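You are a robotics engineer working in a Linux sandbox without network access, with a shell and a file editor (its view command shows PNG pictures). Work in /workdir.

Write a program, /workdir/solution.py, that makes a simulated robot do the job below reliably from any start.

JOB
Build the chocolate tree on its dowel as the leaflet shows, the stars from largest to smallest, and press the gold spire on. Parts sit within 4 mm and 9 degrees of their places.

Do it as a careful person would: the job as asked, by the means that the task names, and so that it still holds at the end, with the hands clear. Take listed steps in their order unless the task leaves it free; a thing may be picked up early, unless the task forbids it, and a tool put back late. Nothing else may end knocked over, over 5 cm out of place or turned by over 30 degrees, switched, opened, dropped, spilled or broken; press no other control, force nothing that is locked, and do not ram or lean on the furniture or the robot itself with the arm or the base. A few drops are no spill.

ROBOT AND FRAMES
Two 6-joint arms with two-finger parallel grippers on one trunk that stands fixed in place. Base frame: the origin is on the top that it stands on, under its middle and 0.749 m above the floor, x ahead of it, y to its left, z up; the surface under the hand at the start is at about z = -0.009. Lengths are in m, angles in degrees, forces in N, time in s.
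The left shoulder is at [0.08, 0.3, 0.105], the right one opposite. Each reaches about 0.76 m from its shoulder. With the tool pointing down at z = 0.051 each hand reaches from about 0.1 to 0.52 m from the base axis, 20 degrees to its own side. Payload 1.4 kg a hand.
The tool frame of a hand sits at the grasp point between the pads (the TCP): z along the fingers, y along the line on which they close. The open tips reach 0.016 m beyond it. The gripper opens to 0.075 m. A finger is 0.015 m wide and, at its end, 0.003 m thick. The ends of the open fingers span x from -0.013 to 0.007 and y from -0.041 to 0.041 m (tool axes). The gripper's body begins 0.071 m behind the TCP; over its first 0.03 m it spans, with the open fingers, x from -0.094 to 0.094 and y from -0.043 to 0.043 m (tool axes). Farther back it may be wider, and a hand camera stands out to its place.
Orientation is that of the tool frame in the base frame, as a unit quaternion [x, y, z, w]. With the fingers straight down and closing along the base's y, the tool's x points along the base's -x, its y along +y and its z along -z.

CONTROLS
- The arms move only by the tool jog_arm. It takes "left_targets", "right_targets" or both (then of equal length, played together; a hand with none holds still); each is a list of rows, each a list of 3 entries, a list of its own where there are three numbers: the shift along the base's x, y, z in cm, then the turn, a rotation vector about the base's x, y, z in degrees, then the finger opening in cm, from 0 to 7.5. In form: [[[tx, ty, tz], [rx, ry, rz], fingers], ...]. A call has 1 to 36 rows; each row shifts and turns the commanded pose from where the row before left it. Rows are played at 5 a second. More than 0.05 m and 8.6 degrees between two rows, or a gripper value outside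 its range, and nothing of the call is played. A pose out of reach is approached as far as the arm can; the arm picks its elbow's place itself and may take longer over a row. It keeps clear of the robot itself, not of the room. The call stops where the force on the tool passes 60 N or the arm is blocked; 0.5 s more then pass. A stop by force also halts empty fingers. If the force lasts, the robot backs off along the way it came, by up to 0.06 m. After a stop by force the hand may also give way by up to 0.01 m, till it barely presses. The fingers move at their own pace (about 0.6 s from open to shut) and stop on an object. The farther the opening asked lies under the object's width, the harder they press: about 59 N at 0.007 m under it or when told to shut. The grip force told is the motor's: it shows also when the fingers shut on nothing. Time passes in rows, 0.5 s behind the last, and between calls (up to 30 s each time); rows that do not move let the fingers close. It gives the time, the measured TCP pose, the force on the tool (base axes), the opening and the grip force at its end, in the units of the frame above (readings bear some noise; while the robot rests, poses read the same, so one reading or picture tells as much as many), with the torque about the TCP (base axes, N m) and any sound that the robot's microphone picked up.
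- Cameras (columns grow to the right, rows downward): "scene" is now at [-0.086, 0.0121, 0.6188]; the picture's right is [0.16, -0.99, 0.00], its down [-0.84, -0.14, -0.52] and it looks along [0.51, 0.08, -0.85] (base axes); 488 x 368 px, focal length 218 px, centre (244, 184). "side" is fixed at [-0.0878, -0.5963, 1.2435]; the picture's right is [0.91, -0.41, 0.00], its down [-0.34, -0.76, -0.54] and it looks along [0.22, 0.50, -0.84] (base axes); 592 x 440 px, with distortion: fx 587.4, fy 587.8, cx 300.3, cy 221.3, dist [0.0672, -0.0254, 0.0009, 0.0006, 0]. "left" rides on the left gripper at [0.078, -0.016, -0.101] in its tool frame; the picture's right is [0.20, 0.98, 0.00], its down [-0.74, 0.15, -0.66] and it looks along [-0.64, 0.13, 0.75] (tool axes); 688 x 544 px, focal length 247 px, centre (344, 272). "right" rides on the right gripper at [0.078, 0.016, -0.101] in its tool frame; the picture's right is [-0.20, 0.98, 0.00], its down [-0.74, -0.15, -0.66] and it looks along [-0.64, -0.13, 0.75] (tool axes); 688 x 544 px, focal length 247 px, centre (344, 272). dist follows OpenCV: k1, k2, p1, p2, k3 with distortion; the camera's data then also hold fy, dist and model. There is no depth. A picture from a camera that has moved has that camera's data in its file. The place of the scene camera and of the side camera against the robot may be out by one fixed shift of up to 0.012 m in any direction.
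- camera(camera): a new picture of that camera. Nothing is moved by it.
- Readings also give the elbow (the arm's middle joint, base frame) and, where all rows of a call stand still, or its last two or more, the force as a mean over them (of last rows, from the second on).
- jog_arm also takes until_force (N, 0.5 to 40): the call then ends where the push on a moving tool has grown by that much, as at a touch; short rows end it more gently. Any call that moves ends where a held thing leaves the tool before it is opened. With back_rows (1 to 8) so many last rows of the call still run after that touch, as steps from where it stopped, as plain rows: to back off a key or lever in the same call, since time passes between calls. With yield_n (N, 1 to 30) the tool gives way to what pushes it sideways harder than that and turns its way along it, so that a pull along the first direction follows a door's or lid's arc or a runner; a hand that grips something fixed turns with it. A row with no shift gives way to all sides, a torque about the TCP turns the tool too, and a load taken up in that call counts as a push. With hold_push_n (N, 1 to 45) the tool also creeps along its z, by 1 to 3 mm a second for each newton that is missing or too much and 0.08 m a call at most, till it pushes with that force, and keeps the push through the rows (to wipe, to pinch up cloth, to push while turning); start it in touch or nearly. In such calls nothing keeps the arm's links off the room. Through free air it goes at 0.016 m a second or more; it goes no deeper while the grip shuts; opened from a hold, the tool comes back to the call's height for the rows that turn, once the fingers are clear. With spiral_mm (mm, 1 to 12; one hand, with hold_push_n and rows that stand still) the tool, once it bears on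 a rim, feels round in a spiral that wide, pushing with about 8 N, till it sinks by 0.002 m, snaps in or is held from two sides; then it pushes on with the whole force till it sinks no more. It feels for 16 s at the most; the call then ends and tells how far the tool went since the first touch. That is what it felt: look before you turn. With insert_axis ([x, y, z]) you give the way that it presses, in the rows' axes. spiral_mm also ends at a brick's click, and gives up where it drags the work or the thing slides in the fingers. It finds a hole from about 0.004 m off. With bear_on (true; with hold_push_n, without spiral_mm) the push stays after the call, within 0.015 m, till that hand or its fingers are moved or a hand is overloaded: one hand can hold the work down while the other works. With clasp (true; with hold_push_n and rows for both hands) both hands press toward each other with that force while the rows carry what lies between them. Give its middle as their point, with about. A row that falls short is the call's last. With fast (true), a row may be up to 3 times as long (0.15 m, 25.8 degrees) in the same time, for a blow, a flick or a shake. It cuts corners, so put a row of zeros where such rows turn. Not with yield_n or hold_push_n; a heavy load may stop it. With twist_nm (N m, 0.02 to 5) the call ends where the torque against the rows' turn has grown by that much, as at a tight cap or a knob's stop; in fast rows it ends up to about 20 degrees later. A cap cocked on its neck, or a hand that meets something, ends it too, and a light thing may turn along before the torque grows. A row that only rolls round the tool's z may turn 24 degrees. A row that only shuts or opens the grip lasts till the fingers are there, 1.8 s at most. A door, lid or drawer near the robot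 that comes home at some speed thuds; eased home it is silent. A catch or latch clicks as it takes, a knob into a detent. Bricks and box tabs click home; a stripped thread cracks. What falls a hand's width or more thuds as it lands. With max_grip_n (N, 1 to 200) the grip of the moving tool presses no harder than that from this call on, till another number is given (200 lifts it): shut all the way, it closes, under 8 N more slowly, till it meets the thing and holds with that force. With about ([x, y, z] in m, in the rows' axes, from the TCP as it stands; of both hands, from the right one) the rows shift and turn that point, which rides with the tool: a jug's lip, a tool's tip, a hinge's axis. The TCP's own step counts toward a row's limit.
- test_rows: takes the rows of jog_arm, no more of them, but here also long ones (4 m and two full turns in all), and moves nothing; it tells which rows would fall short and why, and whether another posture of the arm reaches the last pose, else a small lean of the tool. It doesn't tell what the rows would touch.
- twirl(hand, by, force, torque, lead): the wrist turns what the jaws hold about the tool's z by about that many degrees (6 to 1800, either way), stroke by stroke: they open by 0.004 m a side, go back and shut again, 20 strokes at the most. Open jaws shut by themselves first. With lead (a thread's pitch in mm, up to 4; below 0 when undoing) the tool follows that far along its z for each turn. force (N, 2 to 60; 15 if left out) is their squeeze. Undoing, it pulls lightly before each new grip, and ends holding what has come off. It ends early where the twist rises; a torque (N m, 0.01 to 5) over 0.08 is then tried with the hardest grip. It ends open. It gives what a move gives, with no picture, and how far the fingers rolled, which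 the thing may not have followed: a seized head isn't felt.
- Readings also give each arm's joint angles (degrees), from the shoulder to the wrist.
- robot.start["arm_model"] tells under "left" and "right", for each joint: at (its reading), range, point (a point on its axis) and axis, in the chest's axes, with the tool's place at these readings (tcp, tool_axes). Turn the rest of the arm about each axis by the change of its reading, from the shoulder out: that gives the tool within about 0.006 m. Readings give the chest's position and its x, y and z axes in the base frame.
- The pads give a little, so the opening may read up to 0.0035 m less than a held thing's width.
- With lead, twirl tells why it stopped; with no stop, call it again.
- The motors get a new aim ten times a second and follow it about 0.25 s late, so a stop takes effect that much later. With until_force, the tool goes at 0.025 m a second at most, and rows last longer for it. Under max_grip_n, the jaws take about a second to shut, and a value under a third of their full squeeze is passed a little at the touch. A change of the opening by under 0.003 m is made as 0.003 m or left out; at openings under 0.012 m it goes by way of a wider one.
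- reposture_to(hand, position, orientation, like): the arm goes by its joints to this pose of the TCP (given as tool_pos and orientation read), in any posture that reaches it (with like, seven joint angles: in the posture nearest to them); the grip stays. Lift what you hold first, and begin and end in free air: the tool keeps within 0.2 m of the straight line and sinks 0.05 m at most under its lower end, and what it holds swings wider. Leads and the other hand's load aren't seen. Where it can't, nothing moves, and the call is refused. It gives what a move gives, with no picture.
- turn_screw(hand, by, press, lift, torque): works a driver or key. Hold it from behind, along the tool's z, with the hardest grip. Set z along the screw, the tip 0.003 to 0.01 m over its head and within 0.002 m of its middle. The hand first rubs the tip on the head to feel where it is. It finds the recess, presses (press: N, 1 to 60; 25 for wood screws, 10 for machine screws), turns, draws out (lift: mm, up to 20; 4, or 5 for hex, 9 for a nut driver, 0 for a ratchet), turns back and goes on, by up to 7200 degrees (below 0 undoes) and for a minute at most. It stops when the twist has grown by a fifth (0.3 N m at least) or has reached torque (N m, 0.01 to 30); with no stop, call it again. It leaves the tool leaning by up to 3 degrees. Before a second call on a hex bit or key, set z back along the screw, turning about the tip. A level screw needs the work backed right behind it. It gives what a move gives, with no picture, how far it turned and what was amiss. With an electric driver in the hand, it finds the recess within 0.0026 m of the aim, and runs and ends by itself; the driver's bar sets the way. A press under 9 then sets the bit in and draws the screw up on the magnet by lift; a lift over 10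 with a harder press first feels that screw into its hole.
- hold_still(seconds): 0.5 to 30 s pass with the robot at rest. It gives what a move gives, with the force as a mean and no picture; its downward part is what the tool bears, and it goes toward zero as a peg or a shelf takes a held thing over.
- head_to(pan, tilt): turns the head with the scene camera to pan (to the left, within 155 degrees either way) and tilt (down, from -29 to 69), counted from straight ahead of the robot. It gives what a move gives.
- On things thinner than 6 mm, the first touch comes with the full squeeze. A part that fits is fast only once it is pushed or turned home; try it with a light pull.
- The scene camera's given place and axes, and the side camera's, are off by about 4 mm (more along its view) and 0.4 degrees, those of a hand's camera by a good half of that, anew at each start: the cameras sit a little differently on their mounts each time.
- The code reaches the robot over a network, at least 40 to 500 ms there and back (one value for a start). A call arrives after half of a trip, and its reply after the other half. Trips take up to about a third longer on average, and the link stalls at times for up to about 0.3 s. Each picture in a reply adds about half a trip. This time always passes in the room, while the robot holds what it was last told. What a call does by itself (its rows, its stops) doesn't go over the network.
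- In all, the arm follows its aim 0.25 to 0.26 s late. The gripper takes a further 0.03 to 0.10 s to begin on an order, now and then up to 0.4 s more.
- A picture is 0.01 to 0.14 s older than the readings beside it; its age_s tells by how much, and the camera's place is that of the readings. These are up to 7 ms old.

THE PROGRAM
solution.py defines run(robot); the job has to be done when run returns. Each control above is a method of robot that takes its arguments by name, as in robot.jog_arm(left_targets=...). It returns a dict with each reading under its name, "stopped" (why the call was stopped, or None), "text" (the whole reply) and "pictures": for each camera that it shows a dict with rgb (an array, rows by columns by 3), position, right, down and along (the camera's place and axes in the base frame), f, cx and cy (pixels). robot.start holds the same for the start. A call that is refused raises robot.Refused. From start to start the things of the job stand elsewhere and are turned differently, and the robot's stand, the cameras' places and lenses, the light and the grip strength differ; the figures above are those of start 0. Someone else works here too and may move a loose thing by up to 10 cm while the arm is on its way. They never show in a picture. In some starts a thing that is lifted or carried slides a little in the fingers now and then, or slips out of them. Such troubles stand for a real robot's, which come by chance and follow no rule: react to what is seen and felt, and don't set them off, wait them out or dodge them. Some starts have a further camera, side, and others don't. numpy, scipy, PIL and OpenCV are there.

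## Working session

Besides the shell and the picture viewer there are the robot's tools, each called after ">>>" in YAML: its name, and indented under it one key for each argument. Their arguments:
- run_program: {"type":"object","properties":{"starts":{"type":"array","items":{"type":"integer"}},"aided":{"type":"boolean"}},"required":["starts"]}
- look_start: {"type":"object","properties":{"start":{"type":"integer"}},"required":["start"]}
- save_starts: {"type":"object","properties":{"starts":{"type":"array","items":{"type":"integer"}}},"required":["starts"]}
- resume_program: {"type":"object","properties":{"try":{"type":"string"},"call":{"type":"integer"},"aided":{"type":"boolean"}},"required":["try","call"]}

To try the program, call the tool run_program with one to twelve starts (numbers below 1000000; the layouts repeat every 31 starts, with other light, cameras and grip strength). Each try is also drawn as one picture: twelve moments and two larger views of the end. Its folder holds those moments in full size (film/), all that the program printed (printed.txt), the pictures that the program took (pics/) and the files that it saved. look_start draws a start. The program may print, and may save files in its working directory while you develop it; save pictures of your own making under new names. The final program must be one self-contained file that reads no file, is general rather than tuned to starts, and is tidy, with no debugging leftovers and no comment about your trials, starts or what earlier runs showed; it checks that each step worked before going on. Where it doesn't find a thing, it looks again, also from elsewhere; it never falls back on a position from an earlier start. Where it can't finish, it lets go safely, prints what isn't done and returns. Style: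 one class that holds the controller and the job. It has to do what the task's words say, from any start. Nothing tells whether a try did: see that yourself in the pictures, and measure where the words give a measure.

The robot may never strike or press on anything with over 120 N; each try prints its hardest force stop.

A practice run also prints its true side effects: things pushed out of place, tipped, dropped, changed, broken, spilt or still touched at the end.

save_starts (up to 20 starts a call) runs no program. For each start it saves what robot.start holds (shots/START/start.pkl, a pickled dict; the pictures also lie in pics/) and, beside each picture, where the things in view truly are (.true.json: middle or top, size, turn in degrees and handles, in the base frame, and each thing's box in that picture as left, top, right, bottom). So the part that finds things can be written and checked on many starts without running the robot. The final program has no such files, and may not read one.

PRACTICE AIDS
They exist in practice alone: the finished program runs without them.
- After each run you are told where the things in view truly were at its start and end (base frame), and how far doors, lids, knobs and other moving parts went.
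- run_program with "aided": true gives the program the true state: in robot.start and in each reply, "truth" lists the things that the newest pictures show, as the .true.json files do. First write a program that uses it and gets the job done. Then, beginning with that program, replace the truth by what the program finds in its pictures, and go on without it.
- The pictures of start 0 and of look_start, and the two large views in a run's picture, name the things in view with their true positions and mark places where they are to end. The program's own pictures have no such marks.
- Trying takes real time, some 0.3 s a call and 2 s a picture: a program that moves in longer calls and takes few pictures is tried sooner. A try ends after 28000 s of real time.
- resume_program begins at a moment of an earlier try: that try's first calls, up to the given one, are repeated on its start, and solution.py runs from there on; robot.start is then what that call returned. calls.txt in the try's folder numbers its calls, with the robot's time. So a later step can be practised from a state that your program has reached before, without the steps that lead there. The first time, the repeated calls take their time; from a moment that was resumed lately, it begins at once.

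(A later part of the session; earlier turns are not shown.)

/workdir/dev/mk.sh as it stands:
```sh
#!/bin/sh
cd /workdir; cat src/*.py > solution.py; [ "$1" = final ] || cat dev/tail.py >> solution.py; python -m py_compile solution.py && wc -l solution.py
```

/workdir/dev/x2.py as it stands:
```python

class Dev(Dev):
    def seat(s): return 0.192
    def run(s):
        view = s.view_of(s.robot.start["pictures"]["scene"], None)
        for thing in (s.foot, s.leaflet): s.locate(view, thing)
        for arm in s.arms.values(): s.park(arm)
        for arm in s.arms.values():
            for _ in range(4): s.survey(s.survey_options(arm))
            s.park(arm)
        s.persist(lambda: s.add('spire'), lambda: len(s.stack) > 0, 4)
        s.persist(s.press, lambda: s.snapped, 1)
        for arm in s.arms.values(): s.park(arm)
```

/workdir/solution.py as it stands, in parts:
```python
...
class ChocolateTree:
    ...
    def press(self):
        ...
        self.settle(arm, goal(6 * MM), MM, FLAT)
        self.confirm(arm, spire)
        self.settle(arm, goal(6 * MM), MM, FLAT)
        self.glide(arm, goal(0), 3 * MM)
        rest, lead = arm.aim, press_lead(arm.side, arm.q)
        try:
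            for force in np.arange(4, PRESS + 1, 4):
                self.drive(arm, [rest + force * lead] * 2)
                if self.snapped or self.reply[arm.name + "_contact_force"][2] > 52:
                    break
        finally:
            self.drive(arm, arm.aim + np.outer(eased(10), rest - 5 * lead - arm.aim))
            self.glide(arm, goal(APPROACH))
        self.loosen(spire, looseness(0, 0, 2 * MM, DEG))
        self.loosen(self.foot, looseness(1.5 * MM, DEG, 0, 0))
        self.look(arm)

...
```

```bash
cd /workdir; for s in 3 8 16; do echo == $s; grep -v survey runs/016_start$s/dev.txt | cut -c1-220; done
```

```text
== 3
PLAN 32 t53 spire right h53 a0 cost 0.1  [ 22.1 -11.1]
  look 35 r confirm fits 9 known 15 | spire q0.78 n135 [ 6.7  2.7 -0.7] tilt88
  look 39 r confirm fits 8 known 15 | spire q0.77 n146 [ 6.7  2.7 -0.7] tilt88
  grasp 50 True 23.4 7.2
  look 52 r pick fits 9 known 15 | spire q0.83 n119 [ 7.   2.5 -0.1] tilt88 | foot q0.85 n209 [ 8.9  4.6 -0.3] tilt0
  look 55 r thread fits 2 known 15 | spire q0.81 n120 [ 6.8  4.5 -0.7] tilt0 | foot q0.84 n161 [ 8.9  4.6 -0.2] tilt0 | off [-2.8  0.5 18.5] true [ 0.  1. 19.]
  look 64 l thread fits 8 known 15 | spire q0.71 n76 [8.2 3.9 0.7] tilt1 | foot q0.92 n237 [8.8 4.6 0.1] tilt0 | off [0.7 0.6 5.6] true [1. 1. 5.]
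  look 65 r thread fits 2 known 15 | spire q0.78 n107 [8.  4.3 0.8] tilt1 | foot q0.90 n182 [8.8 4.6 0.3] tilt0 | off [0.5 1.  5.5] true [1. 1. 5.]
  look 70 r thread fits 2 known 15 | spire q0.77 n98 [8.2 3.6 0.3] tilt0 | foot q0.89 n183 [8.7 4.3 0.3] tilt0 | off [-0.6  0.2 -3.1] true [ 0.  1. -3.]
  look 75 r leave_on_dowel fits 2 known 15 | foot q0.81 n66 [9.  4.8 0.4] tilt0 | spire q0.77 n197 [8.6 4.9 0.6] tilt0
  look 83 r confirm fits 1 known 15
  look 86 r confirm fits 2 known 15
  press 91 [0.0, 0.5, 4.1] [359.  -92.5 260.4] [ 0.1  0.2  0.2  1.1  0.  -0.2] 0.0
   ! 92 None ['heard: snap']
  press 92 [-1.3, 0.7, 5.4] [358.8 -92.8 259.2] [ 0.2  0.3 -0.   3.3  0.1 -0.9] 0.0
  press 93 [0.5, -0.1, -2.9] [360.2 -92.6 267.2] [ 0.1  0.1  0.2 -1.1  0.2  0.5] 0.0
  look 95 r press fits 1 known 15 | foot MISS [8.5 4.4 0.3] tilt0 | spire q0.63 n244 [ 7.9  3.6 -0. ] tilt0
== 8
PLAN 33 t66 spire right h-3 a-5 cost 0.1  [ 25.8 -29.6]
  look 36 r confirm fits 6 known 13 | spire q0.74 n131 [17.9 -3.   1.3] tilt88
  look 39 r confirm fits 5 known 13 | spire q0.78 n146 [17.8 -3.   1.4] tilt88
  grasp 43 True 23.2 7.2
  look 45 r pick fits 6 known 13 | spire q0.75 n120 [18.  -3.5  1.4] tilt87 | foot q0.86 n88 [17.2 -0.   1.8] tilt0
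  look 48 r thread fits 2 known 13 | spire q0.86 n117 [17.2  0.2  1.4] tilt1 | foot q0.97 n152 [17.3 -0.   1.8] tilt0 | off [-1.6 -0.7 23.6] true [-1. -1. 24.]
  look 57 l thread fits 2 known 13 | spire q0.76 n96 [17.5 -0.7  1.5] tilt1 | foot q0.99 n134 [17.2 -0.1  2.1] tilt0 | off [0.7 0.4 5.4] true [0. 1. 6.]
  look 58 r thread fits 2 known 13 | spire q0.83 n107 [17.2 -0.2  1.4] tilt1 | foot q0.97 n184 [17.2 -0.1  2.3] tilt0 | off [0.4 1.  5.1] true [0. 1. 6.]
  look 62 r thread fits 2 known 13 | spire q0.85 n98 [17.5  0.3  1.9] tilt1 | foot q0.96 n183 [17.  -0.2  2.3] tilt0 | off [-0.5 -0.4 -3.4] true [-1. -1. -3.]
  look 67 r leave_on_dowel fits 2 known 13 | foot q0.94 n70 [16.7 -1.2  2.3] tilt0 | spire q0.93 n146 [17.6 -1.3  1.9] tilt0
  look 75 r confirm fits 1 known 13
  look 77 r confirm fits 2 known 13
  press 82 [0.9, 0.3, 4.4] [ 523.7 -128.1  268.9] [-0.   0.4 -0.1  2.4 -0.  -0.3] 0.6
  press 83 [2.9, -0.5, 8.3] [ 523.7 -128.   268.2] [-0.1  0.6  0.1  3.7  0.  -0.3] 0.6
  press 84 [1.0, 0.8, 11.5] [ 523.7 -128.1  267.3] [-0.1  0.8  0.5  4.5  0.1 -0.3] 0.6
  press 85 [-4.0, 0.9, 11.0] [ 524.3 -127.9  266.5] [-0.3  1.   0.4  6.5 -0.2 -0.8] 0.6
  press 86 [-1.9, 0.0, 17.0] [ 524.3 -128.1  265. ] [-0.2  1.2  0.8  6.9 -0.1 -0.4] 0.9
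  press 87 [-2.0, -0.3, 19.9] [ 524.2 -128.1  263.4] [-0.2  1.4  0.7  9.  -0.1 -1.1] 0.6
  press 88 [0.6, 0.7, 21.8] [ 523.7 -128.3  261.1] [-0.2  1.7  0.6  9.9 -0.2 -0.9] 0.6
  press 89 [1.8, 1.0, 23.2] [ 524.6 -128.5  257.4] [-0.1  1.5  0.9 10.9  0.  -1.2] 0.6
  press 90 [1.8, 1.0, 26.9] [ 525.1 -128.6  255.7] [-0.1  1.6  0.8 13.1  0.  -1.3] 0.6
  press 91 [1.0, 1.5, 28.1] [ 525.1 -128.5  255.2] [-0.2  1.8  1.5 13.1  0.1 -0.8] 0.6
  press 92 [-1.0, -0.3, 31.6] [ 525.5 -128.7  254. ] [-0.2  2.1  1.2 15.4 -0.2 -1.2] 0.6
  press 93 [1.2, -0.3, 36.4] [ 525.8 -128.8  253.7] [-0.1  2.1  1.9 15.7  0.2 -1. ] 0.6
   ! 94 None ['heard: snap']
  press 94 [2.6, 1.2, 38.9] [ 526.  -128.7  251.8] [-0.2  2.3  1.9 17.5  0.2 -1.3] 0.6
  press 95 [0.0, 0.0, -2.1] [ 524.7 -128.4  272.4] [-0.1 -0.  -0.3 -0.5 -0.3  0.1] 0.6
  look 97 r press fits 1 known 13 | foot MISS [16.8 -2.5  2.2] tilt0 | spire q0.75 n237 [16.4 -3.1  1.5] tilt0
== 16
PLAN 32 t48 spire right h-58 a-5 cost 0.3  [ 38.9 -12. ]
  look 35 r confirm fits 7 known 13 | spire q0.70 n134 [-2.8 -1.7 -1. ] tilt88
  look 39 r confirm fits 5 known 13 | spire q0.74 n151 [-2.8 -1.9 -0.9] tilt88
  grasp 46 True 22.4 6.1
  look 48 r pick fits 7 known 13 | spire q0.81 n117 [-3.9 -2.4 -0.5] tilt88 | foot MISS [-2.1 -2.4 -0.7] tilt0
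  look 51 r thread fits 2 known 13 | spire q0.77 n119 [-1.9 -2.9 -0.9] tilt1 | foot q0.91 n152 [-2.2 -2.4 -0.6] tilt0 | off [ 0.8 -2.2 24.7] true [ 1. -1. 25.]
  look 60 l thread fits 8 known 13 | spire q0.90 n67 [-2.  -3.8 -0.8] tilt1 | foot q0.97 n212 [-2.3 -2.6 -0.7] tilt0 | off [ 0.4 -0.2  3.9] true [0. 1. 4.]
  look 61 r thread fits 2 known 13 | spire q0.77 n104 [-2.5 -3.1 -0.8] tilt1 | foot q0.91 n188 [-2.4 -2.6 -0.5] tilt0 | off [0.  0.6 3.7] true [0. 1. 4.]
  look 68 r thread fits 2 known 13 | spire q0.75 n97 [-1.9 -2.4 -0.9] tilt1 | foot q0.91 n185 [-2.9 -2.8 -0.5] tilt0 | off [ 1.1 -0.7 -1.4] true [ 0. -1. -1.]
  look 75 l thread fits 8 known 13 | spire q0.93 n67 [-2.  -2.6 -0.8] tilt2 | foot q0.97 n212 [-2.7 -2.5 -0.5] tilt0 | off [-1.  -0.9  4.7] true [-2. -1.  5.]
  look 76 r thread fits 2 known 13 | spire q0.78 n109 [-2.4 -2.4 -0.9] tilt2 | foot q0.93 n187 [-2.7 -2.5 -0.5] tilt0 | off [-1.3 -0.6  4.6] true [-2. -1.  5.]
  look 79 l thread fits 8 known 13 | spire q0.96 n67 [-2.6 -2.4 -0.4] tilt1 | foot q0.97 n212 [-2.7 -2.5 -0.5] tilt0 | off [ 0.1 -0.1  4.1] true [0. 0. 4.]
  look 80 r thread fits 2 known 13 | spire q0.77 n105 [-2.6 -2.6 -0.4] tilt1 | foot q0.87 n187 [-2.7 -2.5 -0.4] tilt0 | off [ 0.  -0.3  4. ] true [0. 0. 4.]
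  look 82 r thread fits 2 known 13 | spire q0.70 n88 [-2.4 -3.4 -0.4] tilt2 | foot q0.90 n186 [-2.7 -3.1 -0.4] tilt0 | off [ 1.2  1.  -3. ] true [ 1.  1. -3.]
  look 87 r leave_on_dowel fits 2 known 13 | foot q0.84 n78 [-2.4 -2.6 -0.4] tilt0 | spire q0.87 n145 [-1.6 -2.9  0. ] tilt0
  look 95 l confirm fits 1 known 13
  look 98 l confirm fits 2 known 13
  press 102 [1.4, -1.9, 3.4] [374.3  88.8 264.1] [0.  0.2 0.2 1.1 0.2 0.1] 0.0
  press 103 [0.1, 0.4, 7.5] [373.9  88.8 263.3] [-0.2  0.3  0.2  3.1 -0.2  0.1] 0.0
  press 104 [-0.5, -1.2, 10.2] [374.1  88.9 263. ] [0.  0.6 0.3 4.5 0.3 0.5] 0.0
   ! 105 None ['heard: snap']
  press 105 [0.3, 0.9, 11.7] [374.   88.9 261.6] [-0.1  0.6  0.6  5.8  0.1  0.6] 0.0
  press 106 [-1.1, 2.0, -1.8] [375.   87.4 270. ] [-0.  -0.2 -0.3  0.7 -0.1  0.5] 0.0
  look 108 l press fits 1 known 13 | foot MISS [-3.1 -3.8  0. ] tilt0 | spire q0.79 n250 [-3.6 -3.8 -1.3] tilt0
```

View /workdir/runs/016_start3/film.png

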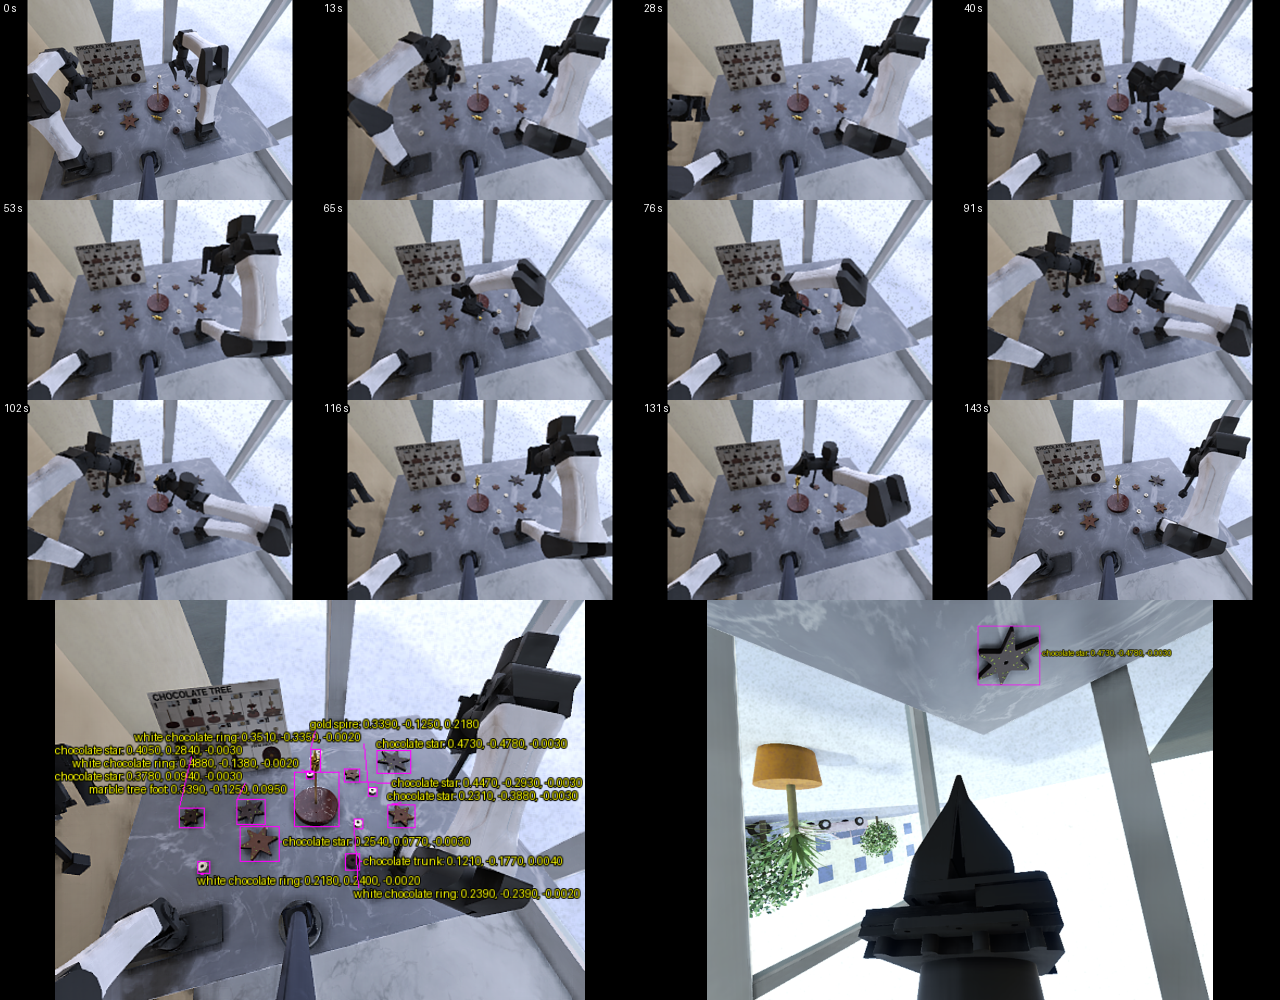

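```bash
cd /workdir; dev/mk.sh; cat dev/x2.py >> solution.py; sed -i 's/if self.snapped or self.reply\[arm.name + "_contact_force"\]\[2\] > 52:/if self.reply[arm.name + "_contact_force"][2] > 52:/' solution.py; grep -n '> 52' solution.py
```

```text
1779 solution.py
1628:                if self.reply[arm.name + "_contact_force"][2] > 52:
```

>>> run_program:
  starts: [3,16,25]
  aided: true

```text
start 3: the program ran to its end; ended at 386 s after 219 calls; force stops 0; side effects: none; picture: runs/017_start3/film.png
truly, at the start (base frame, m): marble tree foot middle [0.339, -0.125, 0.095], turned -92.0 degrees; chocolate trunk middle [0.121, -0.177, 0.004], turned 58.0 degrees; chocolate star middle [0.473, -0.478, -0.003], turned -101.0 degrees; white chocolate ring middle [0.218, 0.24, -0.002], turned 20.0 degrees; chocolate star middle [0.254, 0.077, -0.003], turned 91.0 degrees; white chocolate ring middle [0.488, -0.138, -0.002], turned 82.0 degrees; chocolate star middle [0.378, 0.094, -0.003], turned 2.0 degrees; white chocolate ring middle [0.351, -0.335, -0.002], turned 93.0 degrees; chocolate star middle [0.231, -0.388, -0.003], turned -122.0 degrees; white chocolate ring middle [0.239, -0.239, -0.002], turned -73.0 degrees; chocolate star middle [0.405, 0.284, -0.003], turned 92.0 degrees; white chocolate ring middle [0.591, -0.202, -0.002], turned 39.0 degrees; chocolate star middle [0.447, -0.293, -0.003], turned -63.0 degrees; gold spire middle [0.234, -0.087, 0.005], turned -127.0 degrees; chocolate tree leaflet middle [0.664, 0.119, 0.124], turned -92.0 degrees
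truly, at the end (base frame, m): marble tree foot middle [0.358, -0.188, 0.095], turned -94.0 degrees; chocolate trunk middle [0.121, -0.177, 0.004], turned 58.0 degrees; chocolate star middle [0.473, -0.478, -0.003], turned -101.0 degrees; white chocolate ring middle [0.218, 0.24, -0.002], turned 20.0 degrees; chocolate star middle [0.254, 0.077, -0.003], turned 91.0 degrees; white chocolate ring middle [0.488, -0.138, -0.002], turned 82.0 degrees; chocolate star middle [0.378, 0.094, -0.003], turned 2.0 degrees; white chocolate ring middle [0.351, -0.335, -0.002], turned 93.0 degrees; chocolate star middle [0.231, -0.388, -0.003], turned -122.0 degrees; white chocolate ring middle [0.239, -0.239, -0.002], turned -73.0 degrees; chocolate star middle [0.405, 0.284, -0.003], turned 92.0 degrees; white chocolate ring middle [0.591, -0.202, -0.002], turned 39.0 degrees; chocolate star middle [0.447, -0.293, -0.003], turned -63.0 degrees; gold spire middle [0.358, -0.188, 0.219], turned -173.0 degrees; chocolate tree leaflet middle [0.664, 0.119, 0.124], turned -92.0 degrees
Trouble: the spire can't be found.
Trouble: the spire can't be found.
Trouble: the spire isn't where it was.
Traceback (most recent call last):
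  File "solution.py", line 1774, in run
    J = Dev(spy); J.run()
                  ~~~~~^^
  File "solution.py", line 1791, in run
    s.persist(s.press, lambda: s.snapped, 1)
    ~~~~~~~~~^^^^^^^^^^^^^^^^^^^^^^^^^^^^^^^
  File "solution.py", line 1684, in persist
    raise RuntimeError("a step failed again and again")
RuntimeError: a step failed again and again

stack 1 snapped False calls 219 pics 51 clock 385.9 cpu 27

start 16: the program ran to its end; ended at 149 s after 111 calls; force stops 0; side effects: none; picture: runs/017_start16/film.png
truly, at the start (base frame, m): marble tree foot middle [0.346, 0.091, 0.1], turned -81.0 degrees; chocolate trunk middle [0.224, 0.153, 0.01], turned 87.0 degrees; chocolate star middle [0.621, -0.132, 0.003], turned -111.0 degrees; white chocolate ring middle [0.265, 0.224, 0.004], turned 87.0 degrees; chocolate star middle [0.296, 0.379, 0.003], turned 35.0 degrees; white chocolate ring middle [0.448, -0.082, 0.004], turned 107.0 degrees; chocolate star middle [0.445, 0.291, 0.003], turned 94.0 degrees; white chocolate ring middle [0.296, -0.194, 0.004], turned 142.0 degrees; chocolate star middle [0.559, 0.034, 0.003], turned -51.0 degrees; white chocolate ring middle [0.365, -0.243, 0.004], turned 132.0 degrees; chocolate star middle [0.495, 0.422, 0.003], turned 114.0 degrees; white chocolate ring middle [0.373, -0.058, 0.004], turned -124.0 degrees; chocolate star middle [0.197, 0.057, 0.003], turned -111.0 degrees; gold spire middle [0.409, -0.148, 0.01], turned 120.0 degrees; chocolate tree leaflet middle [0.653, 0.313, 0.129], turned -93.0 degrees
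truly, at the end (base frame, m): marble tree foot middle [0.346, 0.091, 0.1], turned -81.0 degrees; chocolate trunk middle [0.224, 0.153, 0.01], turned 87.0 degrees; chocolate star middle [0.621, -0.132, 0.003], turned -111.0 degrees; white chocolate ring middle [0.265, 0.224, 0.004], turned 87.0 degrees; chocolate star middle [0.296, 0.379, 0.003], turned 35.0 degrees; white chocolate ring middle [0.448, -0.082, 0.004], turned 107.0 degrees; chocolate star middle [0.445, 0.291, 0.003], turned 94.0 degrees; white chocolate ring middle [0.296, -0.194, 0.004], turned 142.0 degrees; chocolate star middle [0.559, 0.034, 0.003], turned -51.0 degrees; white chocolate ring middle [0.365, -0.243, 0.004], turned 132.0 degrees; chocolate star middle [0.495, 0.422, 0.003], turned 114.0 degrees; white chocolate ring middle [0.373, -0.058, 0.004], turned -124.0 degrees; chocolate star middle [0.197, 0.057, 0.003], turned -111.0 degrees; gold spire middle [0.346, 0.091, 0.223], turned -128.0 degrees; chocolate tree leaflet middle [0.653, 0.313, 0.129], turned -93.0 degrees
Trouble: the left arm was stopped: stopped in row 2 (left hand): the arm was blocked (hand on something outside); the commanded pose is now the measured one.
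stack 1 snapped True calls 111 pics 18 clock 148.5 cpu 10

start 25: the program ran to its end; ended at 143 s after 102 calls; force stops 0; side effects: none; picture: runs/017_start25/film.png
truly, at the start (base frame, m): marble tree foot middle [0.331, -0.082, 0.102], turned 78.0 degrees; chocolate trunk middle [0.233, 0.063, 0.012], turned 178.0 degrees; chocolate star middle [0.111, -0.478, 0.005], turned 31.0 degrees; white chocolate ring middle [0.498, -0.161, 0.006], turned -99.0 degrees; chocolate star middle [0.453, 0.082, 0.005], turned 86.0 degrees; white chocolate ring middle [0.317, -0.257, 0.006], turned -61.0 degrees; chocolate star middle [0.224, 0.323, 0.005], turned -45.0 degrees; white chocolate ring middle [0.499, -0.107, 0.006], turned -50.0 degrees; chocolate star middle [0.426, -0.337, 0.005], turned 114.0 degrees; white chocolate ring middle [0.318, -0.458, 0.006], turned 5.0 degrees; chocolate star middle [0.458, 0.205, 0.005], turned 168.0 degrees; white chocolate ring middle [0.548, -0.258, 0.006], turned -80.0 degrees; chocolate star middle [0.106, -0.077, 0.005], turned -173.0 degrees; gold spire middle [0.244, -0.242, 0.012], turned 159.0 degrees; chocolate tree leaflet middle [0.642, 0.089, 0.131], turned -90.0 degrees
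truly, at the end (base frame, m): marble tree foot middle [0.331, -0.082, 0.102], turned 78.0 degrees; chocolate trunk middle [0.233, 0.063, 0.012], turned 178.0 degrees; chocolate star middle [0.111, -0.478, 0.005], turned 31.0 degrees; white chocolate ring middle [0.498, -0.161, 0.006], turned -99.0 degrees; chocolate star middle [0.453, 0.082, 0.005], turned 86.0 degrees; white chocolate ring middle [0.317, -0.257, 0.006], turned -61.0 degrees; chocolate star middle [0.224, 0.323, 0.005], turned -45.0 degrees; white chocolate ring middle [0.499, -0.107, 0.006], turned -50.0 degrees; chocolate star middle [0.426, -0.337, 0.005], turned 114.0 degrees; white chocolate ring middle [0.318, -0.458, 0.006], turned 5.0 degrees; chocolate star middle [0.458, 0.205, 0.005], turned 168.0 degrees; white chocolate ring middle [0.548, -0.258, 0.006], turned -80.0 degrees; chocolate star middle [0.106, -0.077, 0.005], turned -173.0 degrees; gold spire middle [0.331, -0.082, 0.225], turned -139.0 degrees
Trouble: the right arm was stopped: stopped in row 2 (right hand): the arm was blocked (hand on something outside); the commanded pose is now the measured one.
stack 1 snapped True calls 102 pics 20 clock 142.6 cpu 10
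```

```bash
cd /workdir; for s in 16 25; do echo == $s; grep -E 'press|!' runs/017_start$s/dev.txt | cut -c1-160; done; echo; cut -c1-200 runs/017_start3/dev.txt | head -70
```

```text
== 16
  press 90 [1.3, -0.2, 6.1] [371.8  86.3 266.5] [-0.   0.2 -0.2  3.3  0.1  0.5] 0.0
   ! 91 None ['heard: snap']
  press 91 [0.8, -0.9, 7.4] [371.2  87.3 264.9] [-0.1  0.4  0.1  3.6 -0.1  0.4] 0.0
  press 92 [1.5, -1.3, 10.5] [371.2  87.5 264.4] [-0.   0.6  0.2  5.3 -0.1  0.7] 0.0
  press 93 [2.1, -1.6, 13.2] [371.1  86.8 263.9] [-0.1  0.6  0.3  7.3 -0.1  0.9] 0.0
  press 94 [0.3, 2.1, 15.4] [370.9  87.1 262.5] [-0.1  0.8  0.8  7.2  0.   0.7] 0.0
  press 95 [3.2, 0.4, 17.9] [371.3  86.1 260.5] [-0.1  0.7  0.9  8.6  0.2  0.7] 0.0
  press 96 [2.3, 0.2, 19.3] [371.5  85.9 257. ] [-0.1  0.5  1.2  9.3  0.   0.4] 0.0
  press 97 [2.0, 1.3, 23.2] [371.5  85.8 255.9] [-0.1  0.8  1.1 11.1  0.3  0.6] 0.0
  press 98 [2.2, -1.5, 27.1] [371.7  85.7 255.5] [-0.1  0.9  1.  13.2  0.4  1.3] 0.0
  press 99 [2.0, -0.8, 26.6] [371.8  85.8 254.7] [ 0.1  1.1  1.5 13.6  0.6  1.1] 0.0
  press 100 [4.1, -2.8, 29.6] [371.5  85.8 254.6] [-0.1  1.3  1.6 15.2  0.5  1.3] 0.0
  press 101 [1.1, 1.0, 34.6] [371.6  85.3 253.5] [-0.1  1.3  2.1 15.8  0.4  0.9] 0.0
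  press 102 [3.0, -3.2, 37.8] [372.   85.5 253.5] [ 0.2  1.6  2.1 17.8  0.8  1.4] 0.0
  press 103 [2.4, -1.9, 42.7] [371.7  85.4 252.3] [-0.   1.6  2.1 19.5  0.6  1.4] 0.0
  press 104 [2.2, -1.0, 43.6] [371.8  85.4 252. ] [ 0.   1.8  2.4 20.8  0.6  1.5] 0.0
  press 105 [3.2, -4.0, 50.1] [371.9  85.2 251.5] [ 0.1  2.1  2.4 22.3  0.9  1.4] 0.0
   ! 106 stopped in row 2 (left hand): the arm was blocked (hand on something outside); the commanded pose is now the measured one []
  press 106 [0.2, 1.9, 6.4] [373.8  82.  265. ] [0. 0. 0. 0. 0. 0.] 0.0
  press 107 [3.3, -1.0, 3.3] [372.3  82.9 264.7] [ 0.  -0.4  0.1 -2.5  1.1 -0.6] 0.0
== 25
  press 82 [0.9, -1.1, 3.3] [325.8 -57.3 268. ] [-0.1  0.2  0.3  1.4 -0.2  0.1] 0.0
  press 83 [-1.3, -1.1, 7.3] [325.8 -57.4 267.3] [-0.1  0.4  0.1  3.5 -0.2 -0.4] 0.0
  press 84 [-0.4, -0.2, 8.4] [325.8 -57.5 266.9] [ 0.   0.5  0.3  5.  -0.1 -0.8] 0.0
  press 85 [-1.7, -0.5, 13.1] [325.9 -57.3 266.1] [-0.1  0.6  0.3  6.6 -0.2 -0.9] 0.0
  press 86 [0.0, -0.2, 15.6] [326.1 -57.  264.6] [-0.2  0.6  0.8  7.1 -0.1 -0.8] 0.3
  press 87 [0.0, -0.6, 16.8] [326.2 -57.2 262.4] [-0.1  0.6  0.8  8.4  0.1 -0.9] 0.0
  press 88 [0.2, 1.2, 17.7] [326.3 -57.6 260.2] [-0.1  0.9  0.8  9.3 -0.3 -0.9] 0.0
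  press 89 [0.3, -0.1, 20.6] [326.4 -57.6 257.8] [-0.1  0.9  1.1  9.7 -0.2 -0.7] 0.3
  press 90 [1.0, 0.5, 23.2] [326.2 -57.7 257.4] [-0.2  1.3  0.8 11.6 -0.6 -1.2] 0.0
   ! 91 None ['heard: snap']
  press 91 [0.7, 0.9, 26.7] [326.8 -57.7 255.7] [-0.1  1.2  1.5 11.6 -0.3 -0.9] 0.0
  press 92 [-1.0, 0.9, 25.4] [326.8 -57.7 255.4] [-0.1  1.3  1.7 13.1 -0.3 -1. ] 0.0
  press 93 [3.5, 2.3, 33.1] [326.8 -57.9 255. ] [-0.1  1.6  1.6 14.9 -0.4 -1.1] 0.0
  press 94 [-2.8, -0.5, 32.7] [327.  -57.9 254. ] [-0.1  1.7  1.9 15.6 -0.4 -1. ] 0.3
  press 95 [2.6, 1.3, 37.9] [327.1 -57.7 253.8] [-0.1  1.8  1.7 18.2 -0.4 -1.9] 0.3
  press 96 [-3.7, -0.8, 38.9] [327.2 -57.8 252.9] [-0.1  1.9  2.  19.2 -0.3 -1.8] 0.3
  press 97 [-2.3, -0.1, 42.0] [327.2 -57.8 252.5] [-0.1  2.1  2.1 20.7 -0.3 -1.9] 0.0
   ! 98 stopped in row 2 (right hand): the arm was blocked (hand on something outside); the commanded pose is now the measured one []
  press 98 [0.0, -0.3, 7.7] [329.9 -56.9 264.6] [0. 0. 0. 0. 0. 0.] 0.0
  press 99 [2.3, 0.8, 1.6] [328.9 -57.7 266.6] [-0.  -0.3 -0.  -2.4 -1.4  0.7] 0.0

  look 7 l survey fits 1 known 2
  look 10 l survey fits 8 known 9
  look 13 l survey fits 7 known 12
  look 16 l survey fits 9 known 12
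  look 21 r survey fits 8 known 14
  look 24 r survey fits 7 known 14
  look 27 r survey fits 3 known 14
  look 30 r survey fits 4 known 14
  look 35 l survey fits 1 known 14
  look 40 r survey fits 10 known 14
  look 45 l survey fits 1 known 14
  look 50 r survey fits 4 known 14
  look 55 l survey fits 5 known 14
  look 60 r survey fits 8 known 14
  look 63 r survey fits 4 known 14
  look 66 r survey fits 5 known 14
  look 69 r survey fits 4 known 14
  look 74 l survey fits 3 known 14
  FORGET 79 foot
  look 79 r survey fits 4 known 13
  look 82 r survey fits 7 known 13
  look 85 r survey fits 11 known 14
  look 90 l survey fits 1 known 14
PRINT Trouble: the spire can't be found.
  look 94 l survey fits 7 known 14
  look 99 r survey fits 4 known 14
  look 102 r survey fits 4 known 14
  look 107 l survey fits 1 known 14
  look 112 r survey fits 8 known 14
  look 115 r survey fits 4 known 14
  look 120 l survey fits 9 known 14
  look 123 l survey fits 9 known 14
  look 126 l survey fits 0 known 14
  look 129 l survey fits 2 known 14
  look 134 r survey fits 3 known 14
  look 139 l survey fits 1 known 14
  look 142 l survey fits 5 known 14
  look 148 r survey fits 2 known 14
PRINT Trouble: the spire can't be found.
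  look 151 r survey fits 7 known 14
  look 156 l survey fits 7 known 14
  look 161 r survey fits 0 known 14
  look 166 l survey fits 1 known 14
  look 171 r survey fits 11 known 15
PLAN 173 t317 spire right h54 a-5 cost 0.1  [ 21.9 -11. ]
  look 176 r confirm fits 8 known 15 | spire q0.76 n129 [ 4.6  4.6 -0.7] tilt88
  look 180 r confirm fits 8 known 15 | spire q0.73 n147 [ 4.7  4.7 -0.7] tilt88
  grasp 189 True 22.8 6.4
  look 191 r pick fits 9 known 15 | spire q0.80 n115 [ 5.8  4.4 -0.6] tilt88 | foot q0.89 n381 [ 7.9  5.4 -0.4] tilt0
  look 194 r thread fits 2 known 15 | spire q0.83 n115 [ 7.2  6.3 -0.8] tilt1 | foot q0.99 n157 [ 7.9  5.5 -0.4] tilt0 | off [-0.9 -1.7 20.6] true [ 0. -2. 21.]
  look 199 l thread fits 7 known 15 | spire q0.71 n89 [ 7.6  5.4 -0.4] tilt1 | foot q0.90 n236 [ 7.8  5.5 -0.2] tilt0 | off [ 0.3 -0.1  3.8] true [0. 0. 4.]
  look 200 r thread fits 2 known 15 | spire q0.84 n102 [ 7.5  5.8 -0.2] tilt1 | foot q0.96 n184 [ 7.8  5.5 -0.2] tilt0 | off [0.2 0.4 4. ] true [0. 0. 4.]
  look 202 r thread fits 2 known 15 | spire q0.81 n92 [7.6 5.9 0.4] tilt1 | foot q0.99 n184 [ 7.5  5.7 -0.2] tilt0 | off [ 0.4  0.2 -2.4] true [ 0.  0. -3.]
  look 208 r leave_on_dowel fits 2 known 15 | foot q0.90 n71 [ 8.9  6.7 -0.1] tilt0 | spire q0.75 n147 [ 9.   6.8 -1.3] tilt0
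  look 216 r confirm fits 1 known 15
  look 219 r confirm fits 1 known 15
PRINT Trouble: the spire isn't where it was.
Traceback (most recent call last):
  File "solution.py", line 1774, in run
    J = Dev(spy); J.run()
                  ~~~~~^^
  File "solution.py", line 1791, in run
    s.persist(s.press, lambda: s.snapped, 1)
    ~~~~~~~~~^^^^^^^^^^^^^^^^^^^^^^^^^^^^^^^
  File "solution.py", line 1684, in persist
    raise RuntimeError("a step failed again and again")
RuntimeError: a step failed again and again
```

View /workdir/runs/017_start3/film.png

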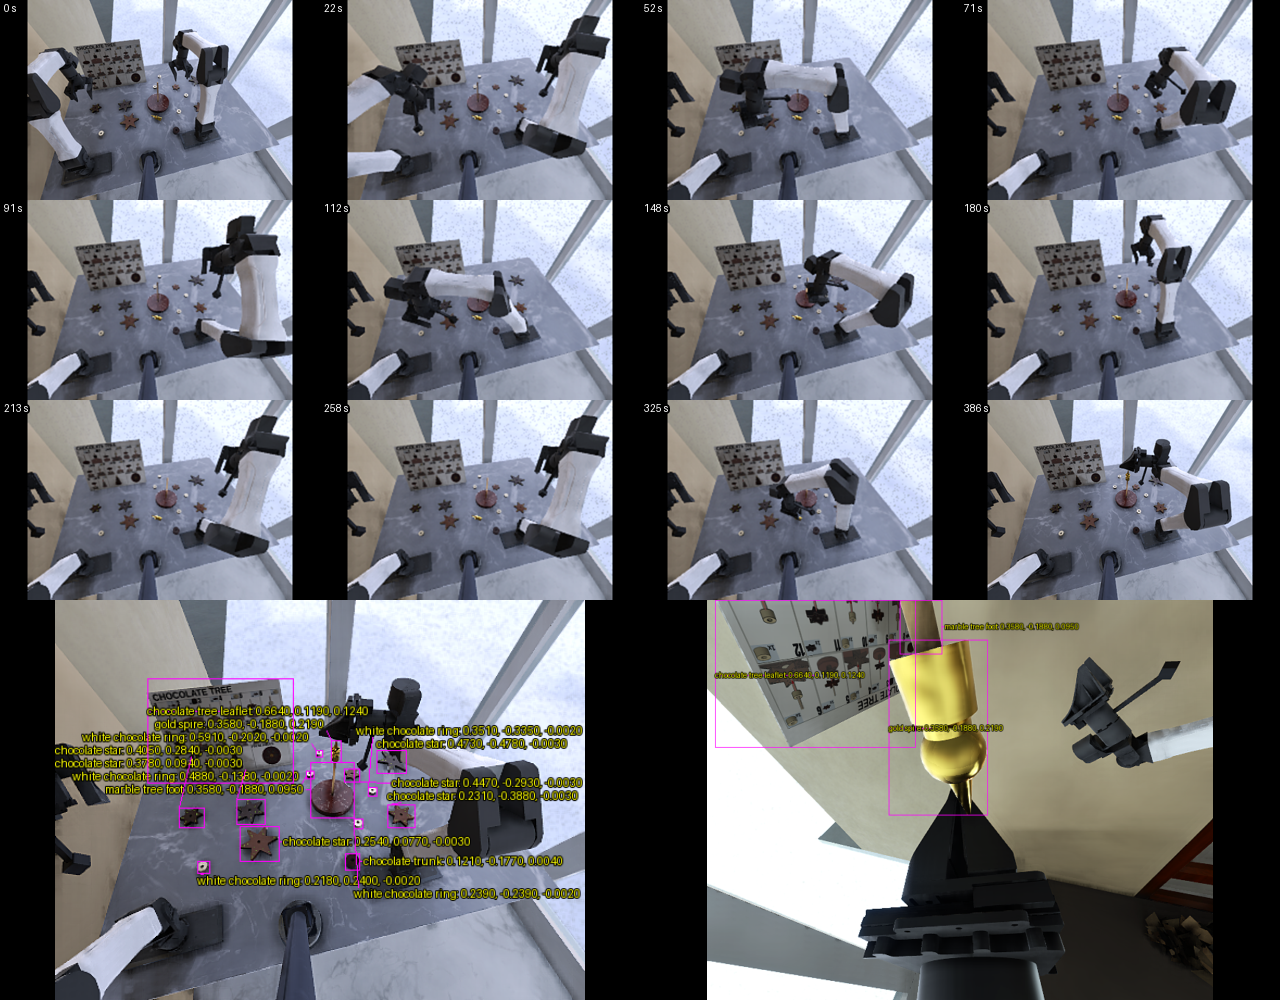

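```bash
cd /workdir; cat dev/replay.py dev/logs.py dev/common.py dev/crop.py
```

```text
"""Replays a run with its own source up to a call; gives the live object."""
import sys;sys.path.insert(0,'/workdir/dev')
from common import *
from logs import load
class Stop(BaseException): pass
class Replay:
    class Refused(Exception): pass
    def __init__(s,run,upto): s.start,s.L,s.F=load(run);s.i=0;s.upto=upto
    def reply(s,n):
        r=dict(s.L[n-1][2]);r['pictures']={c:{**p,'rgb':cv2.imread(s.F[n])[:,:,::-1].copy()} for c,p in r.get('pictures',{}).items()};return r
    def __getattr__(s,name):
        def call(**k):
            if s.i+1>=s.upto or s.i>=len(s.L): raise Stop
            s.i+=1;assert s.L[s.i-1][0]==name,(s.i,name,s.L[s.i-1][0])
            if 'refused' in s.L[s.i-1][2]: raise s.Refused(s.L[s.i-1][2]['refused'])
            return s.reply(s.i)
        return call
def replay(run,upto,hook=None):
    """state just before call number upto, as an object of the CURRENT source"""
    d=sorted(glob.glob('/workdir/runs/%s*'%run))[0];f=f'/tmp/rp_{os.path.basename(d)}_{upto}.pkl';R=Replay(run,upto)
    if not os.path.exists(f) or hook:
        m=types.ModuleType('old');exec(compile(open(d+'/solution.py').read(),d+'/solution.py','exec'),m.__dict__);m.print=lambda *a:0
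        J=m.Dev(m.Spy(R))
        if hook: hook(J,m)
        try: J.run()
        except Stop: pass
        pickle.dump({k:v for k,v in vars(J).items() if k!='robot' and not callable(v)},open(f,'wb'))
    K=ChocolateTree(Record(start=R.start));K.__dict__.update(pickle.load(open(f,'rb')));K.robot=R
    for t in K.things: t.shape=SHAPES[t.name]
    return K
def view_at(K,n):
    r=K.robot.reply(n);c=list(r['pictures'])[0];return K.view_of(r['pictures'][c],K.arms.get(c)),r.get('truth')
import glob,pickle,cv2,os
def load(run):
    d=sorted(glob.glob('/workdir/runs/%s*'%run))[0];start,L=pickle.load(open(d+'/log.pkl','rb'))
    files=sorted((f for f in glob.glob(d+'/pics/*.png') if not os.path.basename(f).startswith('000_')),key=lambda f:int(os.path.basename(f).split('_')[0]))
    shots=[(i+1,c) for i,l in enumerate(L) for c in l[2].get('pictures',{})]
    files=files[len(files)-len(shots):]
    return start,L,{n:f for (n,c),f in zip(shots,files)}
import sys,pickle,json,glob,time,types,os
sys.path[:0]=['/workdir/dev']
import numpy as np,cv2
np.set_printoptions(precision=3,suppress=True,linewidth=200)
def source(): return ''.join(open(f).read() for f in sorted(glob.glob('/workdir/src/*.py')))
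open('/tmp/prog.py','w').write(source());sys.path.insert(0,'/tmp')
import prog
from prog import *
from sheet import sheet
def tname(t):
    n=t['name']
    if 'star' in n: return 'star %d'%(1+int(np.argmin([abs(s[0]*2e-3-t['size'][0]) for s in STARS.values()])))
    return n.split()[-1]
def alltruth(st):
    Tt={}
    for f in glob.glob(f'/workdir/shots/{st%31}/pics/*.true.json'):
        for t in json.load(open(f))['things']: Tt[(t['name'],tuple(t['centre']))]=t
    return list(Tt.values())
def true_rest(t):
    n=tname(t);c=np.array([*t['centre'][:2],0]);y=t['yaw']*DEG
    if n=='leaflet': return frame(c,turn(UP*y))@frame((0,-.0965,0))
    return lying(n,c,y+np.pi*(n=='spire'))
def overlay(J,view,things=None,z=1,box=None):
    im=((np.clip(view.image[:,:,2::-1]/255.,0,1))**.8*255).astype('u1');h,w=im.shape[:2];box=box or (0,0,w,h)
    im=cv2.resize(im[box[1]:box[3],box[0]:box[2]],None,fx=z,fy=z,interpolation=cv2.INTER_CUBIC)
    for t in things or J.known():
        o=trace(view,t.shape,inverse(J.eye(view,J.state))@J.pose(t),J.occlusion(view,J.state,t))
        for u in (o.uv-box[:2]+.5)*z-.5: cv2.circle(im,tuple(int(round(a)) for a in u),1 if z>1.5 else 0,(0,255,0) if id(t) in view.fits else (0,0,255),-1)
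    return im[::-1,::-1].copy() if view.arm else im
def errors(J,tr):
    o=[]
    for th in J.known():
        if th.holder is not J.table or th is J.leaflet: continue
        M=J.pose(th);c=middle(th.name,M);C=[t for t in tr if tname(t)==th.name];t=min(C,key=lambda t:norm(c-t['centre']))
        o.append((th.name,(c-t['centre'])*1e3))
    return o
def restored(start,run='007_start8'):
    J=ChocolateTree(Record(start=start));J.state,J.cov,L=pickle.load(open(f'/workdir/dev/{run}.state','rb'))
    for t,(k,r,s) in zip(J.things,L): t.holder=J.table if k else None;t.rest=r;t.sightings=s
    for a in J.arms.values(): J.fade(a.drift,0)
    return J
def zoom(J,v,th,size=420,pad=10,at=None,r=None):
    C=inverse(J.eye(v,J.state))@J.pose(th);uv=trace(v,th.shape,C).uv
    c=(uv.min(0)+uv.max(0))/2 if at is None else pixels(v,apply(C,np.array([at],float)))[0];r=r or (uv.max(0)-uv.min(0)).max()/2+pad
    z=size/2/r*(-1 if v.arm else 1);A=np.array([[z,0,size/2-z*c[0]],[0,z,size/2-z*c[1]]])
    im=cv2.warpAffine(((np.clip(v.image[:,:,2::-1]/255.,0,1))**.8*255).astype('u1'),A,(size,size),flags=cv2.INTER_CUBIC)
    o=trace(v,th.shape,C,J.occlusion(v,J.state,th),1.5)
    for p,w in zip(o.uv@A[:,:2].T+A[:,2],o.outward): cv2.circle(im,tuple(int(round(a)) for a in p),1,((0,255,0) if w else (255,200,0)) if id(th) in v.fits else (0,0,255),-1)
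    return im
import sys,cv2,glob,numpy as np
from logs import load;F=load(sys.argv[1])[2];box=[int(a) for a in sys.argv[2].split(',')];z=float(sys.argv[3]);o=[]
for n in sys.argv[4:]:
    im=cv2.imread(F[int(n)])[::-1,::-1]
    im=cv2.resize(im[box[1]:box[3],box[0]:box[2]],None,fx=z,fy=z,interpolation=cv2.INTER_CUBIC);im=((im/255.)**.75*255).astype('u1');cv2.putText(im,n,(5,20),0,.6,(0,255,255),2);o.append(im)
w=max(1,1500//o[0].shape[1]);o+=[0*o[0]]*(-len(o)%w if len(o)>w else 0)
cv2.imwrite('/workdir/v/c.png',np.vstack([np.hstack(o[i:i+w]) for i in range(0,len(o),w)]))
```

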